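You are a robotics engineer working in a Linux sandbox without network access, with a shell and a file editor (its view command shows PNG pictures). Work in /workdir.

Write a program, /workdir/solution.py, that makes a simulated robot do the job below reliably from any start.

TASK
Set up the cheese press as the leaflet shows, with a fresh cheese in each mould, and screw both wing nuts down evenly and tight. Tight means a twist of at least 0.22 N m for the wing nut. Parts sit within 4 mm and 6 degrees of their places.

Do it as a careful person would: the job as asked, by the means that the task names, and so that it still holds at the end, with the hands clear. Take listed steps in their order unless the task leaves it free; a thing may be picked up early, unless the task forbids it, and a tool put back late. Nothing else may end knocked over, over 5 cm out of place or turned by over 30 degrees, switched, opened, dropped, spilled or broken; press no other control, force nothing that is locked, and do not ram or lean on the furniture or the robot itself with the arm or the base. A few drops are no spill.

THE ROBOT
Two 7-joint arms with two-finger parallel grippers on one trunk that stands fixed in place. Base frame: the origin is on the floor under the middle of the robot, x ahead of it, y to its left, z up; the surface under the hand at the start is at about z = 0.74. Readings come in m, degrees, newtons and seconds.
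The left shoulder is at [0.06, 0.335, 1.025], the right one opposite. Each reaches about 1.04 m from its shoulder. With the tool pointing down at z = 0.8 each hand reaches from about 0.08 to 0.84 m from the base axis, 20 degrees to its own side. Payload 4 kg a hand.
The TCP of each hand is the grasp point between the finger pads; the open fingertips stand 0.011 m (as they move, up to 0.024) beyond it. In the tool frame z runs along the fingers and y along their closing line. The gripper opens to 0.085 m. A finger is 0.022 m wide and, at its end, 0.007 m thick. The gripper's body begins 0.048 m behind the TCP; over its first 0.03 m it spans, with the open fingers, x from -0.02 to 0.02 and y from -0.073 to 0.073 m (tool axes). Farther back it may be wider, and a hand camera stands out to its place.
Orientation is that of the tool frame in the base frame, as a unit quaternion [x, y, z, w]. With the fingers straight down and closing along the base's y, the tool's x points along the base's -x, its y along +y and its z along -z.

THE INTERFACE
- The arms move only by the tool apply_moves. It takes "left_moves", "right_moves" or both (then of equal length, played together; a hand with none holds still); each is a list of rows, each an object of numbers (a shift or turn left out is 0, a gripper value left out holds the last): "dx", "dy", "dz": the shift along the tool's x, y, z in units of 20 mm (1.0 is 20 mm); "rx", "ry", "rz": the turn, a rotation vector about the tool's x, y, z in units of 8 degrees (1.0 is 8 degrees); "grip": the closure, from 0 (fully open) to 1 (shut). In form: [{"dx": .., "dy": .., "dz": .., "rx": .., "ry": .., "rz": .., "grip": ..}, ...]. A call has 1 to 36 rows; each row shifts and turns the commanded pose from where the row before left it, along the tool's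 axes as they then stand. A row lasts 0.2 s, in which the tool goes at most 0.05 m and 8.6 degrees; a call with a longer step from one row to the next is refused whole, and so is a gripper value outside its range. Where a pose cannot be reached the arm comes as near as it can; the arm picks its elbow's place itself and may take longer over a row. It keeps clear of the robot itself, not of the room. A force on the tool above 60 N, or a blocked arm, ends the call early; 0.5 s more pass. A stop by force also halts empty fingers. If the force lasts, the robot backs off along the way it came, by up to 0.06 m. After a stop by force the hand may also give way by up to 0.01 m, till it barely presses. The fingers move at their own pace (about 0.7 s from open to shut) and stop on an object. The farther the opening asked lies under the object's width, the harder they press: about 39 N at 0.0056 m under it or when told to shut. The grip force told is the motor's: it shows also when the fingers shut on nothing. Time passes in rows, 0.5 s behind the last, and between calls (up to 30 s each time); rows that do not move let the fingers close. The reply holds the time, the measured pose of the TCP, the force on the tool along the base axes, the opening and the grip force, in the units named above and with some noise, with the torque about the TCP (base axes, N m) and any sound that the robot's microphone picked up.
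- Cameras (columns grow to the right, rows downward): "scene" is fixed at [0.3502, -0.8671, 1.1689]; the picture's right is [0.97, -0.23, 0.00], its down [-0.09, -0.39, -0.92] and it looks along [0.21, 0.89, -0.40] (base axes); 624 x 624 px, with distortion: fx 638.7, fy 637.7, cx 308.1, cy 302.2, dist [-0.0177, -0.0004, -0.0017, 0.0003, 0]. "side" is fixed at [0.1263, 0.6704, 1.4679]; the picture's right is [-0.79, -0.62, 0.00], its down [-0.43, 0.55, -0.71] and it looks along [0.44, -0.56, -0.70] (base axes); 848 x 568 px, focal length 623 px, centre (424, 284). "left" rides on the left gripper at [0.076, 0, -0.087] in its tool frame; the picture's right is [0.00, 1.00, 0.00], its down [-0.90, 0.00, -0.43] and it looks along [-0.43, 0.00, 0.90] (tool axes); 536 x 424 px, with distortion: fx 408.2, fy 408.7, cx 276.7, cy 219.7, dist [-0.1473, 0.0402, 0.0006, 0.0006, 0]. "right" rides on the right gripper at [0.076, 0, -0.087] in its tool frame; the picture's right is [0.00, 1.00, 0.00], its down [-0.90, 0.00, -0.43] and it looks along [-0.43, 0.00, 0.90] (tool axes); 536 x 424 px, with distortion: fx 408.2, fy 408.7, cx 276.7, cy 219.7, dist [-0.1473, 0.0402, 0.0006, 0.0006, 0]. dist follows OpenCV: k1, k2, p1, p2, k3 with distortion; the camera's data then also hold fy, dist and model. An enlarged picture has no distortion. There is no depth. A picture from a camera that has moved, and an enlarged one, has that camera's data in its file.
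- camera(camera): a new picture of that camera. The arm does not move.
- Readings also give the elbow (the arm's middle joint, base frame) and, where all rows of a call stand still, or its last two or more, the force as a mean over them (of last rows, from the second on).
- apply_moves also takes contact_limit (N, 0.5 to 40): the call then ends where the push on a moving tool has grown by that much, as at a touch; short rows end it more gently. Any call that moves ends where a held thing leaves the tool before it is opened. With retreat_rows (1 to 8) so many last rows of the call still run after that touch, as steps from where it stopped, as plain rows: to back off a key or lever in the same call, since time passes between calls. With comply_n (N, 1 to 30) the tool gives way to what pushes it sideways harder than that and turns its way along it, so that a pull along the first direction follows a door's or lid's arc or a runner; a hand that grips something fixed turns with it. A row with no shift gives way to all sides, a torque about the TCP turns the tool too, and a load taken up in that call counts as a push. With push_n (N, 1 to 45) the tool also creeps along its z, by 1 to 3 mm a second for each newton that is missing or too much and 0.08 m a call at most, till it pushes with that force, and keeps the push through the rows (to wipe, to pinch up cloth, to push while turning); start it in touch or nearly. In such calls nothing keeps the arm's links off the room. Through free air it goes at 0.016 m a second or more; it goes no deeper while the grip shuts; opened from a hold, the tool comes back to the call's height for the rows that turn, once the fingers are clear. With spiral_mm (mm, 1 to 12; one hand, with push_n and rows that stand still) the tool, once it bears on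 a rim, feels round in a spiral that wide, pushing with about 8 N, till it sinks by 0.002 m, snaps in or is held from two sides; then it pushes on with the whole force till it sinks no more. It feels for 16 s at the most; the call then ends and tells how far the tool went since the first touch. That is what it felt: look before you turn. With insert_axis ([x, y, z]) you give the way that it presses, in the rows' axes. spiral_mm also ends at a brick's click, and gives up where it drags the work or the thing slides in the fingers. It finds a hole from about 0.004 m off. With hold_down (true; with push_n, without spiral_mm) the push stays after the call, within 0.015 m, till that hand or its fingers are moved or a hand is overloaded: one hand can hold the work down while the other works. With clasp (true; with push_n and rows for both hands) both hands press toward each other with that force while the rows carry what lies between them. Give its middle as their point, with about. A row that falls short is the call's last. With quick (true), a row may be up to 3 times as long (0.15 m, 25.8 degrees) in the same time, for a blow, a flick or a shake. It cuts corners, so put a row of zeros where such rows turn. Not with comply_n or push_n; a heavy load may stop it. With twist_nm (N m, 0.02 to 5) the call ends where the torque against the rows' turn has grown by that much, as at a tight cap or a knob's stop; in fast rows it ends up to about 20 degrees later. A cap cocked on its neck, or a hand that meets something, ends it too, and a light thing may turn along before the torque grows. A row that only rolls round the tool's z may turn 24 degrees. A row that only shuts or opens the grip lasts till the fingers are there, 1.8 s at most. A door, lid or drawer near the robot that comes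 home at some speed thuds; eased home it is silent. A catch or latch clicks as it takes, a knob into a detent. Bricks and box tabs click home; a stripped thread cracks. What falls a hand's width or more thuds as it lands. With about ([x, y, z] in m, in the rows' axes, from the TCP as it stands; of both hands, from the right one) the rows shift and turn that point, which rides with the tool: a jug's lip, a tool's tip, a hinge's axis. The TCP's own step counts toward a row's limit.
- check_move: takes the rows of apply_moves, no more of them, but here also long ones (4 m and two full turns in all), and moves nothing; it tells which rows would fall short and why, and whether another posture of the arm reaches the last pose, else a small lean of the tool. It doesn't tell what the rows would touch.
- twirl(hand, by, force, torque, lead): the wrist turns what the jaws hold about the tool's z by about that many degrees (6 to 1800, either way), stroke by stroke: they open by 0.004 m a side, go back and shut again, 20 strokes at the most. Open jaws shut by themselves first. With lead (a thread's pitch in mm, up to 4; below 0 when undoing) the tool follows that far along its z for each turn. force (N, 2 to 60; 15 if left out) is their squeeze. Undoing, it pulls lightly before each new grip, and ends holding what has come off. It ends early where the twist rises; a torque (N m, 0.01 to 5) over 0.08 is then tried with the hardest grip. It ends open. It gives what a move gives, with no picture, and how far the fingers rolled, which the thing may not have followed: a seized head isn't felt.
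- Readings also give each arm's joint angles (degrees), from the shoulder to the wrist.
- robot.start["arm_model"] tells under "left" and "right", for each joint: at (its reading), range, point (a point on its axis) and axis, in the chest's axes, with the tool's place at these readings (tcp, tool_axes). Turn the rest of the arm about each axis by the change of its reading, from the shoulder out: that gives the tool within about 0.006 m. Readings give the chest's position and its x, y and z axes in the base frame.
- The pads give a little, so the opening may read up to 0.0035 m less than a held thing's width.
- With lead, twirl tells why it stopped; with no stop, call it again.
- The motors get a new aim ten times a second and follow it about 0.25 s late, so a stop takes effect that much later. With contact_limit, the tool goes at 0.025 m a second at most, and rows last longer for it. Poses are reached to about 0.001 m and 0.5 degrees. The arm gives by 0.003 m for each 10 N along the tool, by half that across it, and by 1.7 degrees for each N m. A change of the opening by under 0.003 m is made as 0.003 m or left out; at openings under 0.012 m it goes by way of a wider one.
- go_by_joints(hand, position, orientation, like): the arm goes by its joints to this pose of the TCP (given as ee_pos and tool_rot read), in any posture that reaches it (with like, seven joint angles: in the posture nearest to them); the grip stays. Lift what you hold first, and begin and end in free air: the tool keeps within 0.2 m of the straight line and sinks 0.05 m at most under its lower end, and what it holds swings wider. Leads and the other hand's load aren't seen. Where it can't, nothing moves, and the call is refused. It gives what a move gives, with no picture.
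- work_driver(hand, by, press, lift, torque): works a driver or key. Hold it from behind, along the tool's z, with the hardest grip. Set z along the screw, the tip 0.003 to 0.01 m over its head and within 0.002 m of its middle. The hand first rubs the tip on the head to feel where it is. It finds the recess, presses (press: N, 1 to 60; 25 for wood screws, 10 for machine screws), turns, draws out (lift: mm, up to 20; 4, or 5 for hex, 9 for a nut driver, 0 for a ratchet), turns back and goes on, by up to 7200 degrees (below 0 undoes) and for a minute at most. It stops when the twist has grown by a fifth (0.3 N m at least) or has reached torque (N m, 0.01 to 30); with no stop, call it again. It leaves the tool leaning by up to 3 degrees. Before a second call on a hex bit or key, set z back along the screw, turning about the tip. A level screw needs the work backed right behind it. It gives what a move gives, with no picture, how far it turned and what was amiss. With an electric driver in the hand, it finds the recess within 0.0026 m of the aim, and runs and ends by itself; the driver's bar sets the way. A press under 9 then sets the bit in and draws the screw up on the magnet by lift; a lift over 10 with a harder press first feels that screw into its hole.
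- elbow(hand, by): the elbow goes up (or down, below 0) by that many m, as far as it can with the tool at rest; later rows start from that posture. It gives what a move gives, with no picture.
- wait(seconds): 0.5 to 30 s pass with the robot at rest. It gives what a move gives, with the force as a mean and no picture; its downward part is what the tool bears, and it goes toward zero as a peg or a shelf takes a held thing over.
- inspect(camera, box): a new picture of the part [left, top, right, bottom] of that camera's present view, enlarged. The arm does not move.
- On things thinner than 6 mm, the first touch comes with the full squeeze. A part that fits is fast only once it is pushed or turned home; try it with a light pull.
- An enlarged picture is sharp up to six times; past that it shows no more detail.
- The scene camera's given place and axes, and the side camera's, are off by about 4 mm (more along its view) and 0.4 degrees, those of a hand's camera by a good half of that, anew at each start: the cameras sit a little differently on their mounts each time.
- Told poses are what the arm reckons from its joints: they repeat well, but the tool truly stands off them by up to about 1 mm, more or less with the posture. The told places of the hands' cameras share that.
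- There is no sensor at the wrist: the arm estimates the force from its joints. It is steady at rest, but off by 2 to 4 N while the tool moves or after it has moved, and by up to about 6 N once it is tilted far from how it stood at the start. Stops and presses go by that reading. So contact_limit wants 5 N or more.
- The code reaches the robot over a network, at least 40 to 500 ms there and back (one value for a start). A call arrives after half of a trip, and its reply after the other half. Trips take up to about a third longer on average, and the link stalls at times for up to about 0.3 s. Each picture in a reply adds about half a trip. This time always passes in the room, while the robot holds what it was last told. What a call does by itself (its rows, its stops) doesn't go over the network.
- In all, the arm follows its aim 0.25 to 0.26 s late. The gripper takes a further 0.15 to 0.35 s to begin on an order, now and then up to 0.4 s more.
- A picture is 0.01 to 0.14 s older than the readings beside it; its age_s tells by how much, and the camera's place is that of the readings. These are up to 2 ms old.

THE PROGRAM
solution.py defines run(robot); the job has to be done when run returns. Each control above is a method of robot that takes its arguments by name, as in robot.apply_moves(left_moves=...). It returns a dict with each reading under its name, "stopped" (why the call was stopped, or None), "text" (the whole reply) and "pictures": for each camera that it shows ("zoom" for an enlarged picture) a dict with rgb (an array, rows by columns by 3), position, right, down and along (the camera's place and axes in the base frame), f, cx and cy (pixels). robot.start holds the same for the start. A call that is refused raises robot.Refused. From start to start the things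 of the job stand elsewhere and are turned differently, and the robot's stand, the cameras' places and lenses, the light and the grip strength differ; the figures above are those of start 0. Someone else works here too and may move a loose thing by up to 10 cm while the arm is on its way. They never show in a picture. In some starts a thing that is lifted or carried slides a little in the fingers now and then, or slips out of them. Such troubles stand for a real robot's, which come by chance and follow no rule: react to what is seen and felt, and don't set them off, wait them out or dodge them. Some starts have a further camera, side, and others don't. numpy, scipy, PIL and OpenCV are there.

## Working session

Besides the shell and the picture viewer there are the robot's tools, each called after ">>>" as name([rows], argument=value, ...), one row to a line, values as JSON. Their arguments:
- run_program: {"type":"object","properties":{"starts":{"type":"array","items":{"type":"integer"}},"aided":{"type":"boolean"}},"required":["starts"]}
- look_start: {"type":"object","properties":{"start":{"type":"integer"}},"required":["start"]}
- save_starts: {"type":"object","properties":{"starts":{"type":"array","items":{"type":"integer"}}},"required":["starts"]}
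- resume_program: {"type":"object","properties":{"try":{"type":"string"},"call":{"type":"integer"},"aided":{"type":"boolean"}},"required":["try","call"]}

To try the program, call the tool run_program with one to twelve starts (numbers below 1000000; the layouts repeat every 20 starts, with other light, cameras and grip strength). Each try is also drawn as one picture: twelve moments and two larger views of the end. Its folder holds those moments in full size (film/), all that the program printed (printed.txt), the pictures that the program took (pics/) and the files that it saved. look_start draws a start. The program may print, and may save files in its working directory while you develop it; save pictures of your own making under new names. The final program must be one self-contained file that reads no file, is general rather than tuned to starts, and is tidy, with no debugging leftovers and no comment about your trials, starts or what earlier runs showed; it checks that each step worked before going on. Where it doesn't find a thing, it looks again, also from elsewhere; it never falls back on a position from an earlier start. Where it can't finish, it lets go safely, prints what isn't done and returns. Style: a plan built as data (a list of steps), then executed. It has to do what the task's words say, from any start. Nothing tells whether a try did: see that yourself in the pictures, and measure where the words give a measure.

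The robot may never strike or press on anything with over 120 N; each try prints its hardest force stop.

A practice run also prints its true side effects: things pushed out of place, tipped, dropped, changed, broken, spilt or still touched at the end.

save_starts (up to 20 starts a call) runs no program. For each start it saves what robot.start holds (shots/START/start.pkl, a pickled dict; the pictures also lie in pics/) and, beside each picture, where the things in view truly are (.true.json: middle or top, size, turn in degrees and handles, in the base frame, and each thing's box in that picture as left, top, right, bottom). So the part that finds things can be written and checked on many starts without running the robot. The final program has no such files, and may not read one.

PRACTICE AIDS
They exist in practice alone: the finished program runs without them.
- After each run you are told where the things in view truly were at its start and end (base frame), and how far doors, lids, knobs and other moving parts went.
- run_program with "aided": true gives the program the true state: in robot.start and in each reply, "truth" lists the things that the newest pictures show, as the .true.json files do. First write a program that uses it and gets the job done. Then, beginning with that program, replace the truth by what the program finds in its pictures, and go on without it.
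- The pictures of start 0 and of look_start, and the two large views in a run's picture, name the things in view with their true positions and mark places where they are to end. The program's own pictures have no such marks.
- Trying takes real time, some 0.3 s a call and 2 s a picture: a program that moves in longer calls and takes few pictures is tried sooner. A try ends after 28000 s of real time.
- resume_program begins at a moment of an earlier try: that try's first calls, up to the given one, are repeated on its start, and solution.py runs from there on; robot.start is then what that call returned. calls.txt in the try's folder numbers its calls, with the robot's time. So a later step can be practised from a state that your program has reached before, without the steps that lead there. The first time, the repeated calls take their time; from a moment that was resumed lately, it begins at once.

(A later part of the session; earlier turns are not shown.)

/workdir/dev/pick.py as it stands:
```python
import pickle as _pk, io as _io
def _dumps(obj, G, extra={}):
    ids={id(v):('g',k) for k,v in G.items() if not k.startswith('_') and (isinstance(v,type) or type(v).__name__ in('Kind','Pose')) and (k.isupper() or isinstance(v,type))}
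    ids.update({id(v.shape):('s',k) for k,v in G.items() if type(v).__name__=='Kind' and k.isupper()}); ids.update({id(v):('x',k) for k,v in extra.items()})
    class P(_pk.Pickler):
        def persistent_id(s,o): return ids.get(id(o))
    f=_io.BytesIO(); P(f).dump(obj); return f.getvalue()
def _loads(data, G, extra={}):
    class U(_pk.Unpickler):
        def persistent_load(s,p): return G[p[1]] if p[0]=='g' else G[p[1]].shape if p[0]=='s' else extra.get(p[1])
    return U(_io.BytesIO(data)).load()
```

```bash
cd /workdir; cat src/g_pilot.py; cat src/b_parts.py
```

```text
# ---------------------------------------------------------------------- getting about and looking

OVER_PARTS, OVER_PRESS = TABLE + 0.058, TABLE + ROD_TOP + 0.007
STRAIGHT_DOWN = 25.5
SURVEY = (0.40, 0.14), (0.68, 0.14), (0.68, 0.42), (0.40, 0.42)
SIDESTEPS = sorted(itertools.product((0, 0.02, 0.045, -0.025), (0, -0.03, 0.03, -0.07, 0.07)), key=norm)
CONVINCING, LIKELY, CLEAR = 0.33, 0.47, 0.55
# How far a held part may turn about its own axes: as a rule, and when it has slid.
PLAY = {PAN: [(0, 0, 0.5), (0, 0, 1.5)], BAR: [(0, 0, 0.5), (0, 0, 1.5)],
        BOARD: [(0, 0, 3), (0, 0, 9)], NUT: [(0, 7, 5), (0, 8, 20)]}


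class Missing(Trouble):
    """A thing is not where it was last seen."""

    def __init__(self, thing):
        super().__init__(f"the {thing.kind.name} is not where it was")
        self.thing = thing


class Pilot:
    """Takes the hands round the room without touching anything, and keeps the room up to date."""

    def __init__(self, robot):
        self.hands = Hand(robot, "left", 1), Hand(robot, "right", -1)
        self.room, self.poor_views = Room(), []

    def legs(self, hand, goal):
        """Up, across and down; a load is carried no higher than it takes to clear what is in its way."""
        obstacles, turn = self.room.obstacles(), hand.turn_to(goal)
        spare = min(0.02, (norm(level(goal.p - hand.aim.p)) + 0.003 * abs(turn)) / 5)
        poses = list(map(hand.line(hand.aim, goal, turn), SHARES))
        line = np.array([pose.p for pose in poses])
        points = line + (self.room.detour(line) if hand.load else 0)
        if hand.load:
            points[:, 2] = line[:, 2].min()
        spares = np.minimum(spare, 0.007 + norm(points[:, None, :2] - points[[0, -1], :2]).min(1) / 6)
        needs = [hand.raised(Pose(point, pose.R), obstacles, TABLE + 2 * spare, least).p[2]
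                 for point, pose, least in zip(points, poses, spares)]
        needs[0], needs[-1] = max(needs[0], line[0, 2]), max(needs[-1], line[-1, 2])
        points[:, 2] = (needs - (norm(points[:, None, :2] - points[:, :2]) - 0.035).clip(0)).max(1)
        start, end = Pose(points[0], hand.aim.R), Pose(points[-1], goal.R)
        legs = [hand.way(hand.aim, start, step=0.025), hand.way(hand.aim, goal, turn, detour=points - line),
                hand.way(end, goal, step=0.016)]
        return [leg for leg, rise in zip(legs, (start.p - hand.aim.p, Z, end.p - goal.p)) if rise[2] > 1e-6]

    def follow(self, hand, goal, opening):
        """Goes to a pose with the elbow kept up; where the tool leans far, it halts on the way to lift it."""
        poses = [pose for leg in self.legs(hand, goal) for pose in leg + leg[-1:]]
        stretch = 9 if max(goal.R[2, 2], hand.aim.R[2, 2]) > -0.82 else len(poses)
        for first in range(0, len(poses), stretch):
            hand.play(poses[first:first + stretch], opening)
            hand.lift_elbow()

    def go(self, hand, goal, opening=None):
        """Goes to a pose. An empty hand whose arm is wound up, before the way or after it, unwinds it first."""
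        far = norm(goal.p - hand.aim.p) > 0.12 or norm(turn_of(hand.aim.R.T @ goal.R)) > 25
        for again in (False, True):
            if far and hand.contorted and not hand.load and hand.posture(goal)[5] > 25:
                hand.unwind()
            elif again:
                break
            self.follow(hand, goal, opening)

    def come_over(self, hand, goal):
        """Goes to stand above a pose, if it is more than a small correction away."""
        if norm(level(goal.p - hand.aim.p)) > 0.006:
            self.go(hand, goal.shifted(max(0, hand.aim.p[2] - goal.p[2]) * Z))

    def park(self, hand):
        if not hand.parked:
            self.go(hand, Pose((0.38, 0.44 * hand.side, 1.06), pointing(180)))
            hand.parked = True

    def travel(self, hand, goal, opening=None):
        """Goes to a pose with the other hand out of the way."""
        for other in self.hands:
            if other is not hand:
                self.park(other)
        self.go(hand, goal, opening)

    def vantage(self, hand, work, things, floor, opening=None):
        """A clear pose near the place of work from which the camera tells best where the things are."""
        obstacles, ahead = self.room.obstacles(), unit(level(-work.R[:, 0]))
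        best = np.inf, None
        for back, aside in SIDESTEPS:
            tool = work.shifted(aside * np.cross(Z, ahead) - back * ahead)
            cost = 0.006 * np.hypot(back, aside)
            if cost > best[0] - 0.0006:
                break
            tool = hand.leaned(hand.raised(tool, obstacles, floor, 0.002, opening))
            sight = Sight(hand.lens, tool @ hand.mount, hand.in_the_way(tool, opening))
            cost += 0.002 * sum(norm(sight.camera.p - place) < 0.018 for place in self.poor_views)
            for thing in things:
                free = on_table(thing.kind, thing.rest, 0.005, 3)
                trace = Trace(sight, thing.kind.shape, thing.pose, free, self.room.screens(thing))
                seen = trace.weights.sum() / thing.kind.shape.edges[:, 6].sum()
                cost += (3 * doubt_of(thing.kind.shape, thing.pose, free, trace.firmness())
                         + 0.005 * norm(sight.camera.p - thing.pose.p) + 0.003 * max(0, 0.5 - seen)) / len(things)
            best = min(best, (cost, tool), key=lambda option: option[0])
        return best[1]

    def locate(self, views, thing, shift=0.005, turn=3):
        """Corrects a thing's pose from views, the newest of which has to show it."""
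        shape, screens, options = thing.kind.shape, self.room.screens(thing), []
        for leeway, merit in (1, 1.15), (2.5, 1):
            for rest in (NUT_LYING, NUT_SLUMPED) if thing.rest.tilt else (thing.rest,):
                guess = thing.pose @ thing.rest.inverse() @ rest
                free = on_table(thing.kind, rest, leeway * shift, leeway * turn)
                if rest is NUT_LYING:
                    free = np.vstack([free, freedom(turns=[20 * guess.R[:, 2]])])
                found = fit(views[-1:], shape, guess, free, screens)
                options.append((merit * found.quality, found, rest))
            _, found, rest = max(options, key=lambda option: option[0])
            if found.quality > CLEAR:
                break
        if found.quality < CONVINCING or found.doubt > 0.001:
            self.poor_views.append(views[-1].camera.p)
            raise Missing(thing)
        if len(views) > 1:
            found = fit(views, shape, found.pose, on_table(thing.kind, rest, 0.002, 1), screens)
        thing.rest = NUT_ROLLED if rest is NUT_LYING and abs(found.pose.R[2, 0]) > 0.1 else rest
        self.room.place(thing, levelled(found.pose, rest))

    def examine(self, views, thing):
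        """Corrects the pose of a loose thing that may not lie as it should."""
        kind, screens = thing.kind, self.room.screens(thing)
        found = fit(views, kind.shape, thing.pose, anyhow(kind, thing.pose, 0.008, 10), screens)
        if not thing.awry:
            plain = fit(views, kind.shape, thing.pose, on_table(kind, thing.rest, 0.005, 6), screens)
            if plain.quality > min(CLEAR, found.quality / 1.25):
                return self.locate(views, thing)
        found = fit(views, kind.shape, found.pose, anyhow(kind, found.pose, 0.005, 8), screens)
        if found.quality < LIKELY or found.doubt > 0.0025 or not self.room.may_lie(thing, found.pose, 0.007):
            raise Missing(thing)
        thing.lie_awry(found.pose)
        flat = levelled(thing.pose, thing.rest)
        height = flat.p[2] - thing.rest.p[2] - TABLE
        if thing.rest in kind.rests and abs(height) < 0.004 and abs(thing.pose.tilt - thing.rest.tilt) < 12:
            thing.pose, thing.awry = flat.shifted(-height * Z), False

    def look_closely(self, thing, yaw=180):
        """A view of a thing from near by, taken by the empty hand that is nearer to it."""
        hand = min(self.hands, key=lambda hand: (bool(hand.load), norm(hand.shoulder - thing.pose.p)))
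        work = Pose(thing.pose.p + 0.06 * Z, pointing(yaw))
        self.travel(hand, self.vantage(hand, work, [thing], OVER_PARTS, 0.07), 0.07)
        return hand.look()[0]

    def check_hold(self, hand, view, tool):
        """Corrects from a view how the part sits in the fingers; tells whether it was made out there."""
        thing, grip, held = hand.load
        taken, (usual, slid) = tool @ grip.tool.inverse(), PLAY.get(thing.kind, [(0, 0, 0)] * 2)
        pinch, (across, closing, down) = taken(grip.point), tool.R.T
        view.screens, options = view.screens[:1], []
        for pose, shift, swing, play, merit in [(tool @ held, 0.002, 1.5, usual, 1.08),
                                                (tool @ held, 0.008, 12, slid, 1),
                                                (taken.shifted(0.003 * down), 0.008, 12, slid, 1)]:
            turns = [swing * closing] + [turn for turn in (pose.R * play).T if turn.any()]
            free = freedom([shift * across, shift / 2 * down, 0.0006 * closing], turns, pose.p - pinch)
            found = fit([view], thing.kind.shape, pose, free, self.room.screens(thing))
            risen = (pinch - found.pose(grip.point)) @ down > 0.003
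            options.append((merit * found.quality * (0.85 if risen else 1), found))
        _, found = max(options, key=lambda option: option[0])
        if found.quality > CONVINCING:
            hand.load = hand.load._replace(pose=tool.inverse() @ found.pose)
        elif hand.squeeze < 1:
            raise Slipped(f"the {thing.kind.name} is no longer between the fingers")
        else:
            self.poor_views.append(view.camera.p)
        view.screens = hand.in_the_way(tool)
        return found.quality > CONVINCING

    def off_the_rods(self, view, bar):
        """Whether a view shows the base swung out from under the crossbar, which is held at this pose."""
        base = self.room.base
        found = fit([view], BASE.shape, base.pose, on_table(BASE, UPRIGHT, 0.014, 8), self.room.screens(base))
        rods = likest(BASE, found.pose, bar)(RODS)
        return found.quality > CONVINCING and norm((rods - bar(RODS))[:, :2]).max() > 0.012

    def look_down(self, hand, x, y, height):
        """A view from straight above a place."""
        tool = Pose(R=pointing(180, STRAIGHT_DOWN))
        self.travel(hand, tool.shifted((x, y, height) - tool(hand.mount.p)), None if hand.load else FULL_OPENING)
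        return hand.look()[0]

    def make_out(self, thing, find):
        """Looks closely from two sides at a place where a lost thing may be; tells whether it is there."""
        thing.assume(find)
        middle, foot = thing.middle, thing.skin[:, 2].min() - TABLE
        views = [self.look_closely(thing, yaw) for yaw in (135, 225)]
        thing.pose = None
        finds = self.room.whereabouts(views, thing, middle, 0.04, (foot - 0.03, foot + 0.03))
        if finds and finds[0].merit > 0.41:
            thing.assume(finds[0])
            with contextlib.suppress(Missing):
                self.examine(views, thing)
                self.room.note_table()
                return True
        thing.pose = None
        return False

    def follow_up(self, thing, finds):
        """Tries the three likeliest places for a lost thing."""
        tried = []
        for find in finds:
            place = find.pose(thing.kind.shape.middle)
            if find.merit > 0.34 and len(tried) < 3 and all(norm(level(place - other)) > 0.035 for other in tried):
                if self.make_out(thing, find):
                    return
                tried.append(place)

    def look_round(self, near):
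        """Views from above of all round a point."""
        x, y = near[:2].clip((0.33, -0.5), (0.68, 0.5))
        hand = min(self.hands, key=lambda hand: (bool(hand.load), -hand.side * y))
        y = hand.side * max(hand.side * y, -0.15)
        return [self.look_down(hand, x + dx, y + dy, 1.17) for dx, dy in ((-0.05, 0.05), (-0.05, -0.05), (0.03, 0))]

    def search(self, wanted):
        """Looks for things that are not known: first round where they were, then all over, from new places."""
        strays = [thing for thing in wanted if thing.last_seen is not None]
        for thing in strays:
            near, heights = thing.last_seen, (0, thing.last_seen[2] - TABLE + 0.025)
            self.follow_up(thing, self.room.whereabouts(self.look_round(near), thing, near, 0.15, heights))
        for ahead, outward, least in (0, 0, 0.33), (-0.06, 0.07, 0.29), (0.03, -0.08, 0.25):
            wanted = [thing for thing in wanted if not thing.pose]
            if wanted:
                views = [self.look_down(hand, x + ahead, (y + outward) * hand.side, 1.19)
                         for hand in self.hands for x, y in SURVEY]
                self.room.take_stock(views, [thing for thing in wanted if thing not in strays], least)
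                for thing in (thing for thing in wanted if thing in strays):
                    self.follow_up(thing, self.room.whereabouts(views, thing, thing.last_seen, 1.0))
        return [thing for thing in wanted if not thing.pose]

    def find_press(self):
        """Finds the base again, and with it all that stands on it."""
        room, before = self.room, self.room.base.pose
        for hand in self.hands:
            hand.rise(max(0, 1.03 - hand.aim.p[2]))
        views = self.look_round(before.p)
        seats = {part: before.inverse() @ part.pose for part in room.press}
        for part in seats:
            part.pose = None
        finds = [find for find in room.whereabouts(views, room.base, before.p, 0.15)
                 if find.merit > 0.36 and not find.awry]
        for part, seat in seats.items():
            part.pose = (likest(BASE, finds[0].pose, before) if finds else before) @ seat
        if not finds:
            raise Trouble("the press is not made out")


# --------------------------------------------------------------------------------------- parts

STACK, ROD = 0.046, 0.115
RODS = np.outer((-1, 1), ROD * X)
ROD_TOP = 0.158
WING = [(7.5, 2), (18, 5), (24, 14), (23, 22), (16, 23), (7.5, 11.6)]
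THREAD_PITCH = 0.00125


def base_shape():
    shape = Shape(5).block(290, 136, 0, 26)
    shape.spacing = 2.5
    for at in itertools.product((-55, 55), (-54, 54)):
        shape.block(28, 10, 24, 34, 0.7, at)
    for side in (-1, 1):
        shape.block(10, 36, 24, 34, 0.7, (side * 97.5, 0))
        shape.drum(7, 26, 33, top=0, foot=0, side=0, at=(side * 115, 0))
        shape.drum(4, 33, 157, top=0, foot=0, side=0.6, at=(side * 115, 0)).ring(3, 158, 1.0, (side * 115, 0))
    return shape


def pan_shape():
    shape = Shape(4).prism(rectangle(182, 94), 1, 3, top=0, foot=0.3)
    for side in (-1, 1):
        shape.prism(rectangle(182, 2, (0, side * 46)), 3, 19, top=0, foot=0)
        shape.prism(rectangle(2, 90, (side * 90, 0)), 3, 19, top=0, foot=0)
    return shape.loop(rectangle(182, 94), 19).loop(rectangle(178, 90), 19, 0.6).loop(rectangle(178, 90), 3, 0.6)


def board_shape():
    shape = Shape(3.5).prism(rectangle(173, 85), 0, 8)
    for x in (-46, 46):
        shape.drum(35, 8, 13, top=0.8, foot=0.4, side=0, bore=32, at=(x, 0))
        shape.ring(32, 13, 0.8, (x, 0)).ring(32, 8, 0.4, (x, 0))
    return shape.drum(7, 8, 35, top=0.5, foot=0.3, side=0.5).ring(6, 36, 0.5)


def bar_shape():
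    shape = Shape(4).prism(rectangle(276, 34), 0, 20)
    shape.spacing = 1.3
    return shape.hole(5.2, 20, (-115, 0)).hole(5.2, 20, (115, 0))


def nut_shape():
    shape = Shape(1.3).drum(9, 0, 10.6, bore=4.2, foot=0.7).ring(4.2, 10.6)
    for side in (-1, 1):
        shape.prism(np.array(WING) * (side, 1), -2, 2, top=1, foot=1, pose=Pose(R=spin(X, 90)))
    return shape


def rest_shape():
    shape = Shape(2.5).block(92, 44, 0, 8)
    for x in (-25, 25):
        shape.drum(8.5, 8, 17, top=0, foot=0, side=0, at=(x, 0)).drum(3, 17, 22, top=0.6, foot=0, side=0, at=(x, 0))
    return shape


def leaflet_shape():
    shape = Shape(7).line((-210, 0, 1), (210, 0, 1))
    card = Pose(R=spin(X, 63))
    shape.prism(rectangle(420, 297, (0, 148.5)), -2, 0, top=0, foot=0, pose=card)
    for x in (-210, 210):
        shape.line((x, 0, 0), (x, 297, 0), 1.0, card)
    return shape


# How a part's frame sits over the table in the ways that it may rest. A nut may lie on its hub with
# its wings level, or have rolled onto one wing tip, or have slumped onto both.
UPRIGHT = Pose()
ON_POST = Pose((0, 0, 0.017))
NUT_LYING = Pose((0, -0.011, 0.009), spin(X, -90))
NUT_ROLLED = Pose(NUT_LYING.p, NUT_LYING.R)
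NUT_SLUMPED = Pose((0, -0.0096, 0.013), spin(X, -119.5))

# A colour is brightness, red over green and green over blue, in logs and relative to the table.
Colour = namedtuple("Colour", "mean spread spots")


class Kind:
    """A sort of thing. Its period is the turn after which it looks the same, or 0 if it is round; its rests
    are how it is laid out, and its tumbles how else it may lie after a fall."""

    def __init__(self, name, shape, period, colours=(), rests=(UPRIGHT,), tilts=()):
        self.name, self.shape, self.period, self.colours, self.rests = name, shape, period, colours, rests
        self.tumbles = [self.tipped(tilt) for tilt in tilts]

    def tipped(self, tilt):
        R = spin(X, -tilt)
        return Pose((0, -(R @ self.shape.middle)[1], -(self.shape.skin @ R[2]).min()), R)


def spots_round(radius, z, at=(0, 0)):
    return [(at[0] + radius * np.cos(a), at[1] + radius * np.sin(a), z) for a in np.arange(8) * np.pi / 4]


def spots_over(xs, ys, z):
    return list(itertools.product(xs, ys, [z]))


ORANGE = (0.14, 0.135, 0.16), (0.25, 0.06, 0.11)
DARK_WOOD = (-0.45, 0.19, 0.0), (0.3, 0.1, 0.17)
BLACK = (-1.9, 0.35, 0.1), (0.6, 0.4, 0.5)
WHITE = (0.6, -0.2, -0.28), (0.45, 0.1, 0.12)
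BRASS = (-0.25, 0.13, 1.2), (0.95, 0.17, 0.58)
BARE_TABLE = (-0.1, 0.02, 0.02), (0.4, 0.09, 0.1)

BASE = Kind("base", base_shape(), 180, [
    Colour(*ORANGE, spots_over((-130, -80, -30, 30, 80, 130), (-55, -30, 30, 55), 26)),
    Colour(*DARK_WOOD, spots_over((-55, 55), (-54, 54), 34) + spots_over((-97.5, 97.5), (0,), 34))])
PAN = Kind("whey pan", pan_shape(), 180, [
    Colour((0.4, -0.15, -0.27), (0.6, 0.17, 0.15), spots_over((-75, -40, 0, 40, 75), (-30, 0, 30), 4))])
BOARD = Kind("draining board", board_shape(), 180, [
    Colour((0.48, -0.02, 0.01), (0.25, 0.07, 0.09), spots_over((-78, -46, -18, 18, 46, 78), (-35, -5, 5, 35), 8))])
MOULD = Kind("mould", Shape(2.5).drum(30, 0, 50, bore=27.6).ring(27.6, 50).ring(27.6, 0, 0.4), 0, [
    Colour((0.5, -0.2, -0.28), (0.55, 0.12, 0.15), spots_round(27.5, 50))], tilts=(30, 60, 90))
CHEESE = Kind("cheese", Shape(2.5).drum(25.5, 2, 42, top=0.6).drum(23, 42, 44, foot=0, side=0), 0, [
    Colour((0.7, -0.13, 0.04), (0.25, 0.08, 0.11), spots_round(17, 44) + spots_round(7, 44))], tilts=(30, 60, 90))
FOLLOWER = Kind("follower", Shape(2).drum(26, 0, 12).drum(8, 12, 29, top=0.5).ring(6, 31), 0, [
    Colour((0.42, 0.0, 0.05), (0.2, 0.05, 0.08), spots_round(19, 12)), Colour(*BARE_TABLE, spots_round(36, 0))],
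    tilts=(30, 60, 90, 112, 135, 160))
PUSHER = Kind("pusher block", Shape(2).drum(19, 0, 30, bore=9.5).ring(9.5, 30), 0, [
    Colour(*DARK_WOOD, spots_round(14, 30)), Colour(*BLACK, spots_round(3, 30)),
    Colour(*BARE_TABLE, spots_round(34, 0))], tilts=(30, 60, 90))
BAR = Kind("crossbar", bar_shape(), 180, [
    Colour(*ORANGE, spots_over((-130, -90, -45, 0, 45, 90, 130), (-9, 9), 20)),
    Colour((-1.2, 0.3, 0.3), (0.8, 0.4, 0.5), spots_over((-115, 115), (0,), 20))], tilts=(90,))
WASHER = Kind("washer", Shape(1.3).drum(14, 0, 4, bore=4.5).ring(4.5, 4), 0, [
    Colour((0.4, -0.16, -0.26), (0.65, 0.17, 0.14), spots_round(9, 4))], (ON_POST, UPRIGHT), (30, 60))
NUT = Kind("wing nut", nut_shape(), 180, [
    Colour(*BRASS, spots_over((-18, 18), (0,), 15) + spots_over((-14, -7, 7, 14), (0,), 8.5))],
    (NUT_LYING, NUT_SLUMPED, UPRIGHT))
REST = Kind("washer rest", rest_shape(), 180)
LEAFLET = Kind("leaflet", leaflet_shape(), 360, [
    Colour(*WHITE, spots_over(range(-200, 201, 25), (6,), 4)),
    Colour(*BARE_TABLE, spots_over((-225, 225), (5, 10), 4) + spots_over((-150, -50, 50, 150), (-10,), 4))])
ROD_END = Kind("rod", Shape(0.8).drum(4, -28, -1, top=0.3, foot=0, side=0.5).ring(3, 0), 0)


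# ------------------------------------------------------------------------------- the hand's body

FULL_OPENING = 0.0853
PAD_HALF = 0.011
WRIST = 0.3094


def fingertip(opening):
    """How far the fingertips stand beyond the TCP."""
    return np.sqrt(0.057 ** 2 - max(opening / 2 - 0.0063, 0) ** 2) - 0.033


def hand_boxes(opening):
    """Boxes (lowest and highest corner, tool frame) that cover the hand; the first two are the pads."""
    half, tip = opening / 2, fingertip(opening)
    fingers = [((-PAD_HALF, half, tip - 0.0375), (PAD_HALF, half + 0.007, tip)),
               ((-0.008, half + 0.007, tip - 0.041), (0.008, half + 0.0135, tip - 0.007)),
               ((-0.019, half, -0.048), (0.019, half + 0.029, tip - 0.039)),
               ((-0.019, 0.0, -0.1), (0.019, 0.063 + 0.26 * half, -0.045))]
    boxes = []
    for low, high in fingers:
        boxes += [(low, high), ((low[0], -high[1], low[2]), (high[0], -low[1], high[2]))]
    return np.array(boxes + [((-0.038, -0.038, -0.135), (0.038, 0.038, -0.078)),
                             ((-0.054, -0.018, -0.125), (-0.03, 0.018, -0.081)),
                             ((0.03, -0.016, -0.12), (0.099, 0.016, -0.082)),
                             ((-0.046, -0.046, -0.172), (0.078, 0.046, -0.133)),
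                             ((-0.048, -0.048, -0.35), (0.048, 0.048, -0.17))])


BOX_MARGINS = np.array([1, 1, 1.5, 1.5, 3, 3, 5, 5, 6, 6, 7, 10, 18]) * MM


def finger_shape(opening):
    """The fingers as they block the hand camera's view."""
    shape = Shape(1)
    for low, high in hand_boxes(opening)[:8]:
        outline = rectangle(*(high - low + 0.0016)[:2], (high + low)[:2] / 2)
        shape.solids.append(Prism(outline, low[2], high[2] + 0.0008, Pose()))
    return shape


def pad_strips(opening):
    """The light strips on the pads' sides that face the camera."""
    shape, half, tip = Shape(1.2), opening / MM / 2, fingertip(opening) / MM
    for side in (-1, 1):
        inner, outer = side * (half + 1.4), side * (half + 6.5)
        outline = (inner, 3.2), (outer, 3.2), (outer, 37.2), (inner, 37.2)
        corners = [(11.2, y, tip - back) for y, back in outline]
        for a, b, weight in zip(corners, np.roll(corners, -1, 0), (4, 1, 4, 1)):
            shape.line(a, b, weight)
    return shape
```

```bash
cd /workdir; cat dev/sub.py; cat dev/fits.py; cat dev/load.py; grep -n "Chart(\|likeness(\|whereabouts(\|take_stock(" src/*.py; ls runs | tail -30
```

```text
def sub(path, old, new, count=1):
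    path='/workdir/src/'+{'a':'a_geometry','b':'b_parts','c':'c_vision','d':'d_arm','e':'e_room','f':'f_planner','g':'g_pilot','h':'h_job'}[path]+'.py'
    s=open(path).read(); assert s.count(old)>=1, (path, old); assert count!=1 or s.count(old)==1, ('many',old); open(path,'w').write(s.replace(old,new))

def between(f,start,end,new):
    f='/workdir/src/'+[n for n in __import__('os').listdir('/workdir/src') if n.startswith(f+'_')][0]; a=open(f).read(); i=a.index(start); j=a.index(end,i); open(f,'w').write(a[:i]+new+a[j:])
exec(open('/workdir/dev/load.py').read()); exec(open('/workdir/dev/pick.py').read())
from PIL import Image
def fits(run):
    f=open(f'/workdir/runs/{run}/fits.pkl','rb'); out=[]
    files=[x for x in sorted(glob.glob(f'/workdir/runs/{run}/pics/*.png'),key=lambda x:int(x.split('/')[-1].split('_')[0])) if '/000_' not in x]
    metas=[json.load(open(x[:-4]+'.json')) for x in files]
    while True:
        try: d=_loads(pickle.load(f),globals())
        except EOFError: break
        d['n']=d['pic'][0]; d['run']=run; d['file']=next((x for x,j in zip(files,metas) if list(j['position'])==list(d['pic'][2]['position']) and j['age_s']==d['pic'][2]['age_s'] and list(j['along'])==list(d['pic'][2]['along'])),None)
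        k=[k for k in list(KIND.values())+[ROD_END] if k.shape is d['shape']]; d['kind']=k[0] if k else None; out.append(d)
    return out
def viewof(d):
    pic=dict(d['pic'][2],rgb=np.array(Image.open(d['file']).convert('RGB')))
    return View(pic,d['camera'],d['vscreens'])
def crop(d,items,half=60,k=6,at=None,both=True):
    v=viewof(d); c=v.project(d['fit'].pose(d['shape'].bounds.mean(0)) if at is None else at).astype(int).clip(half,v.size-half)
    raw=np.array(Image.open(d['file']).convert('RGB'))[:,:,::-1]; raw=cv2.resize(raw,None,fx=k,fy=k,interpolation=cv2.INTER_CUBIC)
    im=draw(v,items,k,raw.copy()); s=np.s_[(c[1]-half)*k:(c[1]+half)*k,(c[0]-half)*k:(c[0]+half)*k]
    return [raw[s],im[s]] if both else [im[s]]
import glob, pickle, sys, time, json
exec(compile(''.join(open(f).read() for f in sorted(glob.glob('/workdir/src/*.py'))),'solution','exec'))
sys.path.insert(0,'/workdir/dev'); from mont import mont
np.set_printoptions(precision=2,suppress=True,linewidth=170)
KIND={'cheese press base':BASE,'whey pan':PAN,'draining board':BOARD,'cheese mould':MOULD,'fresh cheese':CHEESE,'follower':FOLLOWER,'pusher block':PUSHER,'washer':WASHER,'crossbar':BAR,'wing nut':NUT}
def truepose(t):
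    P=Pose.flat(*t['centre'][:2],t['foot_top_z'][0],t['yaw'])
    if t['name']=='wing nut' and t['tilt']>45: return Pose.flat(*t['centre'][:2],TABLE,t['yaw']+180)@NUT_LYING
    return P
def draw(view,items,k=2,im=None):
    if im is None: im=cv2.resize(np.clip(view.rgb[:,:,::-1],0,255).astype(np.uint8),None,fx=k,fy=k,interpolation=cv2.INTER_CUBIC)
    for shape,pose,col,*scr in items:
        t=Trace(view,shape,pose,freedom([X]),scr[0] if scr else ())
        for u,v in t.pixels: cv2.circle(im,(int(((u+.5)*k-.5)*16),int(((v+.5)*k-.5)*16)),14,col,-1,cv2.LINE_AA,4)
    return im
src/c_vision.py:104:def likeness(colours, colour):
src/c_vision.py:271:            yield (likeness(colours, colour) * known).astype(np.float32), spots
src/e_room.py:135:    def take_stock(self, views, wanted, least):
src/e_room.py:137:        chart, finds = Chart(views, CORNER, FAR_CORNER), []
src/e_room.py:154:    def whereabouts(self, views, thing, near, reach, heights=(0, 0)):
src/e_room.py:157:        chart = Chart(views, np.maximum(near[:2] - reach, CORNER), np.minimum(near[:2] + reach, FAR_CORNER))
src/g_pilot.py:194:        finds = self.room.whereabouts(views, thing, middle, 0.04, (foot - 0.03, foot + 0.03))
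src/g_pilot.py:226:            self.follow_up(thing, self.room.whereabouts(self.look_round(near), thing, near, 0.15, heights))
src/g_pilot.py:232:                self.room.take_stock(views, [thing for thing in wanted if thing not in strays], least)
src/g_pilot.py:234:                    self.follow_up(thing, self.room.whereabouts(views, thing, thing.last_seen, 1.0))
src/g_pilot.py:246:        finds = [find for find in room.whereabouts(views, room.base, before.p, 0.15)
src/h_job.py:23:    def take_stock(self):
041_start74
041_start76
041_start78
041_start79
041_start80
041_start82
042_start61
042_start68
042_start69
042_start70
042_start71
042_start73
042_start74
042_start76
042_start78
042_start79
042_start80
042_start82
043_start100
043_start101
043_start102
043_start103
043_start104
043_start105
043_start106
043_start107
043_start108
043_start109
043_start110
043_start111
```

```bash
cd /workdir; cat src/d_arm.py
```

```text
# ---------------------------------------------------------------------------------------- arms

UPPER_ARM, FOREARM = 0.4208, 0.3143
NEAREST, FARTHEST = 0.26, 0.727
SHARPEST = np.cos(np.radians(112))
ROW_KEYS = "dx", "dy", "dz", "rx", "ry", "rz"
READINGS = "ee_pos", "tool_rot", "ft_torque", "grip_width", "finger_force", "elbow", "joint angles"
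LET_GO = "left the tool"
SAG = 0.035
SHARES = np.linspace(0, 1, 21)
FREE_AIR = 1.14

Load = namedtuple("Load", "thing grip pose")


class Slipped(Trouble):
    """The held part has left the fingers."""


class Short(Trouble):
    """An arm has not got to where it was sent."""

    def __init__(self, hand, gap):
        super().__init__(f"the {hand.name} arm fell {gap / MM:.0f} mm short")
        self.hand = hand


def pointing(yaw, pitch=0.0):
    """The tool pointing down; at yaw 0 its camera is toward the robot, and pitch raises the camera."""
    return spin(Z, yaw) @ spin(Y, pitch) @ np.diag([-1.0, 1.0, -1.0])


def yaw_and_lean(R):
    lean = unit(np.array([R[1, 2], -R[0, 2], 0])) * np.degrees(np.arccos(min(-R[2, 2], 1)))
    return bearing(-(spin(lean, -1) @ R)[:, 0]), lean


class Hand:
    """One arm with its gripper and camera; aim is the pose that it was last told to hold."""

    def __init__(self, robot, name, side):
        self.robot, self.name, self.side = robot, name, side
        self.shoulder = np.array(robot.start["chest position"]) + (0.06, 0.335 * side, 0)
        self.lens = robot.start["pictures"][name]
        self.load, self.parked = None, False
        self.read(robot.start)
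        self.resync()
        self.told_mount = self.mount = self.pose.inverse() @ camera_pose(self.lens)

    def read(self, reply):
        position, turn, self.torque, self.opening, self.squeeze, self.elbow, joints = (
            np.array(reply[f"{self.name}_{key}"]) for key in READINGS)
        self.pose, self.wrist_roll = Pose(position, Rotation.from_quat(turn).as_matrix()), -self.side * joints[6]
        self.contorted = abs(joints[2]) > 100 and joints[1] < -15 or abs(joints[4]) > 60 and joints[5] < -10

    def resync(self):
        self.aim, self.landings = self.pose, 1

    @property
    def downward(self):
        return (-self.aim.R[2]).tolist()

    def arm(self, pose):
        """The line from the shoulder to the wrist."""
        return pose.p - WRIST * pose.R[:, 2] - self.shoulder

    def heading(self, pose):
        """The wrist's roll: 0 with the camera away from the shoulder. It cannot pass through 180."""
        return wrap(yaw_and_lean(pose.R)[0] - bearing(self.arm(pose)) - 180)

    def turn_to(self, goal):
        present = self.wrist_roll + wrap(self.heading(self.aim) - self.wrist_roll)
        return self.heading(goal) - present + wrap(bearing(self.arm(goal)) - bearing(self.arm(self.aim)))

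    def forearm(self, pose):
        """The forearm's direction with the elbow up."""
        arm = self.arm(pose)
        reach = np.clip(norm(arm), NEAREST, FARTHEST)
        dip = np.degrees(np.arccos((reach ** 2 + FOREARM ** 2 - UPPER_ARM ** 2) / (2 * reach * FOREARM)))
        return spin(unit(np.array([-arm[1], arm[0], 0])), dip) @ unit(arm)

    def posture(self, pose):
        """The joint angles with the elbow up. Where the tool leans far out, the wrist is bent backward."""
        arm, forearm, tool = self.arm(pose), self.forearm(pose), pose.R[:, 2]
        upper, hinge = unit(arm - FOREARM * forearm), unit(np.cross(Z, arm))
        shoulder, elbow, wrist = np.degrees(np.arccos(np.clip([upper[2], upper @ forearm, forearm @ tool], -1, 1)))
        rolls = np.array([bearing(tool @ np.c_[np.cross(hinge, forearm), hinge]), -bearing(forearm @ pose.R)])
        if abs(rolls).min() > 50 and abs(rolls).max() > 140:
            rolls, wrist = wrap(rolls + 180), -wrist
        swing, forearm_roll, tool_roll = self.side * np.r_[-bearing(arm), rolls]
        return np.array([swing, shoulder, 0, elbow, forearm_roll, wrist, tool_roll])

    def strain(self, pose):
        """How awkward a pose is for the arm; infinite if it is out of safe reach."""
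        arm, across = self.arm(pose), -self.side * pose.p[1]
        reach = np.sqrt(arm @ arm)
        ahead = 0.19 if -self.side * arm[1] > 0.22 else 0.1
        if not NEAREST + 0.006 < reach < FARTHEST - 0.006 or pose.R[2, 2] > -0.42 or across > 0.22 or arm[0] < ahead:
            return np.inf
        heading = abs(self.heading(pose))
        if heading > 150 or self.forearm(pose) @ pose.R[:, 2] < SHARPEST + 0.04:
            return np.inf
        return (heading / 150) ** 4 + max(0, reach - 0.69) / 0.04 + max(0, 0.36 - reach) / 0.1 + 2 * max(0, across)

    def leaned(self, pose, pivot=None):
        """The pose, leaned just as far as it takes for the wrist to reach it and to bend to it."""
        for _ in range(25):
            arm, forearm = self.arm(pose), self.forearm(pose)
            excess = norm(arm) - np.clip(norm(arm), NEAREST, FARTHEST)
            overbent = SHARPEST - forearm @ pose.R[:, 2]
            if abs(excess) > 0.0002:
                pose = pose.turned(-unit(np.cross(Z, arm)) * np.clip(150 * excess, -4, 4), pivot)
            elif overbent > 0.002:
                pose = pose.turned(unit(np.cross(pose.R[:, 2], forearm)) * 35 * overbent, pivot)
            else:
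                break
        return pose

    def line(self, start, goal, turn=None):
        """The pose at any share of the straight way, on which the yaw changes by about turn."""
        (yaw, lean), (goal_yaw, goal_lean) = yaw_and_lean(start.R), yaw_and_lean(goal.R)
        turn = wrap(goal_yaw - yaw) if turn is None else turn + wrap(goal_yaw - yaw - turn)
        return lambda t: Pose(start.p + t * (goal.p - start.p),
                              spin(lean + t * (goal_lean - lean), 1) @ pointing(yaw + t * turn))

    def way(self, start, goal, turn=None, step=0.04, detour=np.zeros((len(SHARES), 3))):
        """Poses along the straight line or a detour from it, eased at both ends and at most step apart."""
        line = self.line(start, goal, turn)

        def at(t):
            return self.leaned(line(t).shifted([np.interp(t, SHARES, offsets) for offsets in detour.T]))

        poses = [at(t) for t in SHARES]
        progress = np.cumsum([0] + [max(norm(b.p - a.p) / step, norm(turn_of(a.R.T @ b.R)) / 7.5, 1e-9)
                                    for a, b in zip(poses, poses[1:])])
        strides = np.ones(int(progress[-1] + 2) if progress[-1] > 0.5 else 1)
        strides[[0, -1]] = 0.5
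        return [at(t) for t in np.interp(np.cumsum(strides) / strides.sum() * progress[-1], progress, SHARES)]

    def send(self, rows, **limits):
        reply = self.robot.apply_moves(**{self.name + "_moves": rows}, **limits)
        self.read(reply)
        self.parked = False
        stopped = reply["stopped"]
        if stopped:
            self.resync()
        if self.load and (LET_GO in (stopped or "") or not self.holds(self.load.grip.jaws.width)):
            raise Slipped(f"the {self.load.thing.kind.name} slipped out of the fingers")
        return stopped

    def holds(self, width):
        return max(width - 0.006, width / 3) < self.opening < width + 0.004

    def play(self, poses, opening=None, **limits):
        """Goes through the poses; tells whether one of the limits ended the move early."""
        for first in range(0, len(poses), 36):
            part, rows = poses[first:first + 36], []
            for before, after in zip([self.aim] + part, part):
                step = before.inverse() @ after
                values = np.round(np.r_[step.p / 0.02, turn_of(step.R) / 8], 6)
                rows.append({key: float(value) for key, value in zip(ROW_KEYS, values)})
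            if opening is not None:
                rows[0]["grip"] = float(1 - opening / FULL_OPENING)
            stopped = self.send(rows, **limits)
            if stopped and LET_GO in stopped:
                return self.move(poses[-1], **limits)
            if stopped and not limits:
                raise Trouble(f"the {self.name} arm stopped: {stopped}")
            if stopped:
                return True
            self.settle_on(part[-1], limits)
        return False

    def settle_on(self, aim, limits):
        """Follows the pose that the arm is holding, which shows in where it lands in free air."""
        self.aim = aim
        off, twist = self.pose.p - aim.p, turn_of(self.pose.R @ aim.R.T)
        if "push_n" in limits:
            self.resync()
        elif norm(off) > 0.006 or norm(twist) > 3:
            self.resync()
            raise Short(self, norm(off))
        elif not limits:
            self.landings = min(self.landings + 1, 5)
            self.aim = aim.turned(twist / self.landings).shifted(off / self.landings)

    def move(self, goal, step=0.04, **limits):
        return self.play(self.way(self.aim, goal, step=step), **limits)

    def rise(self, height, step=0.012):
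        self.move(self.aim.shifted(height * Z), step)

    def lift_elbow(self):
        """Raises the elbow if it has sunk to one side, where it could meet the furniture."""
        top = self.shoulder + self.arm(self.pose) - FOREARM * self.forearm(self.pose)
        if top[2] - self.elbow[2] > 0.04:
            self.read(self.robot.elbow(hand=self.name, by=float(top[2] - self.elbow[2])))

    def unwind(self):
        """Goes up as well as it can, and there by its joints into an easy posture if the robot finds a way."""
        for _ in range(8):
            if self.pose.p[2] < FREE_AIR - 0.02:
                with contextlib.suppress(Short):
                    self.rise(FREE_AIR - self.aim.p[2], 0.03)
        easy = Pose((0.42, 0.33 * self.side, FREE_AIR), pointing(180))
        with contextlib.suppress(self.robot.Refused):
            self.read(self.robot.go_by_joints(
                hand=self.name, position=easy.p.tolist(), orientation=Rotation.from_matrix(easy.R).as_quat().tolist(),
                like=self.posture(easy).tolist()))
        self.resync()
        self.parked = False

    def feel(self, goal, limit=6):
        """Comes down onto the goal, gently at the end; tells how far from it something held the hand up."""
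        height = max(0, self.aim.p[2] - goal.p[2])
        poses = [self.aim, goal.shifted(height * Z), goal.shifted(min(height, 0.009) * Z), goal]
        ways = [self.way(a, b, step=step) for a, b, step in zip(poses, poses[1:], (0.005, 0.005, 0.002))]
        touched = self.play(sum(ways, []), contact_limit=limit)
        return norm(self.pose.p - goal.p) if touched else self.pose.p[2] - goal.p[2]

    def wriggle(self):
        """Presses straight down and feels round in a spiral till the held part sinks."""
        self.send([{}, {}], push_n=5, spiral_mm=4, insert_axis=self.downward)
        self.resync()

    def screw_on(self, degrees):
        """Turns the held nut onto its thread, and off again unless it then holds against a light pull."""
        hub, steps = self.aim(self.load.pose.p), np.linspace(0, degrees, 17)[1:]
        self.play([self.aim.turned(-step * Z, hub) for step in steps], push_n=4, insert_axis=self.downward)
        start = self.aim
        self.play([start.shifted(lift * MM * Z) for lift in (1, 2, 3, 4, 4)], contact_limit=15)
        if self.pose.p[2] > start.p[2] + 0.0016:
            self.play([self.aim.turned(step * Z, hub) for step in steps])
            raise Trouble("the wing nut has not taken on its thread")
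        self.play([start.shifted(MM * Z)], contact_limit=15)

    def roll(self, degrees, pace):
        """The poses of a roll about the tool's own axis, clockwise as seen from above."""
        count = max(1, int(np.ceil(abs(degrees) / pace)))
        return [self.aim @ Pose(R=spin(Z, degrees * n / count)) for n in range(1, count + 1)]

    def open_to(self, opening):
        self.send([{"grip": float(1 - opening / FULL_OPENING)}])

    def grasp(self, jaws):
        """Shuts the fingers on a part; on a soft one a little tighter each time, till they just bear."""
        for tighter in (0, 0.0004, 0.0008, 0.0012) if jaws.squeeze else (0,):
            if tighter:
                self.open_to(jaws.width + 0.004)
            self.open_to(jaws.squeeze - tighter)
            self.send([{}] * 3)
            if self.squeeze > 1.9:
                return self.holds(jaws.width)
        return False

    def clearance(self, tool, obstacles, floor, opening=None):
        """The room that the hand and its load have to spare at a pose."""
        gaps = obstacles.gaps(tool, hand_boxes(opening or self.opening), floor) - BOX_MARGINS
        if self.load:
            shape = self.load.thing.kind.shape
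            sagging = shape.bounds - np.outer((1, 0), SAG * shape.size[0] * Z)
            gaps = np.r_[gaps, obstacles.gaps(tool @ self.load.pose, sagging[None], floor)]
        return gaps.min()

    def raised(self, tool, obstacles, floor, spare, opening=None):
        """The pose, raised just as far as it takes to have so much room to spare."""
        while (short := spare - self.clearance(self.leaned(tool), obstacles, floor, opening)) > 0:
            if tool.p[2] > 1.25:
                raise Trouble(f"there is no clear way for the {self.name} hand")
            tool = tool.shifted(np.clip(short + 0.0005, 0.002, 0.02) * Z)
        return tool

    def in_the_way(self, tool, opening=None):
        """What blocks the camera's view: the fingers, and the load if there is one."""
        screens = [(finger_shape(opening or self.opening), tool)]
        return screens + [(self.load.thing.kind.shape, tool @ self.load.pose)] if self.load else screens

    def look(self, box=None):
        """A view from the hand's camera, enlarged if a box is given, and the tool's pose for it."""
        reply = self.robot.inspect(camera=self.name, box=box) if box else self.robot.camera(camera=self.name)
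        picture, = reply["pictures"].values()
        tool = camera_pose(picture) @ self.told_mount.inverse()
        return View(picture, tool @ self.mount, self.in_the_way(tool)), tool

    def calibrate(self):
        """Finds where the camera truly sits from how it sees the hand's own pads."""
        offsets = []
        for opening in (0.045, 0.035, 0.025, 0.04, 0.03):
            self.open_to(opening)
            view, _ = self.look(box=[170, 225, 384, 395])
            view.camera, view.screens = self.told_mount, []
            found = fit([view], pad_strips(self.opening), Pose(), freedom(0.008 * np.eye(3)))
            if found.quality > 0.6:
                offsets.append(found.pose.p)
            if len(offsets) >= 2 and norm(offsets[-1] - offsets[-2]) < 0.0008:
                self.mount = self.told_mount.shifted(-np.mean(offsets[-2:], 0))
                return
        raise Trouble(f"the {self.name} camera does not make out its own fingers")
```

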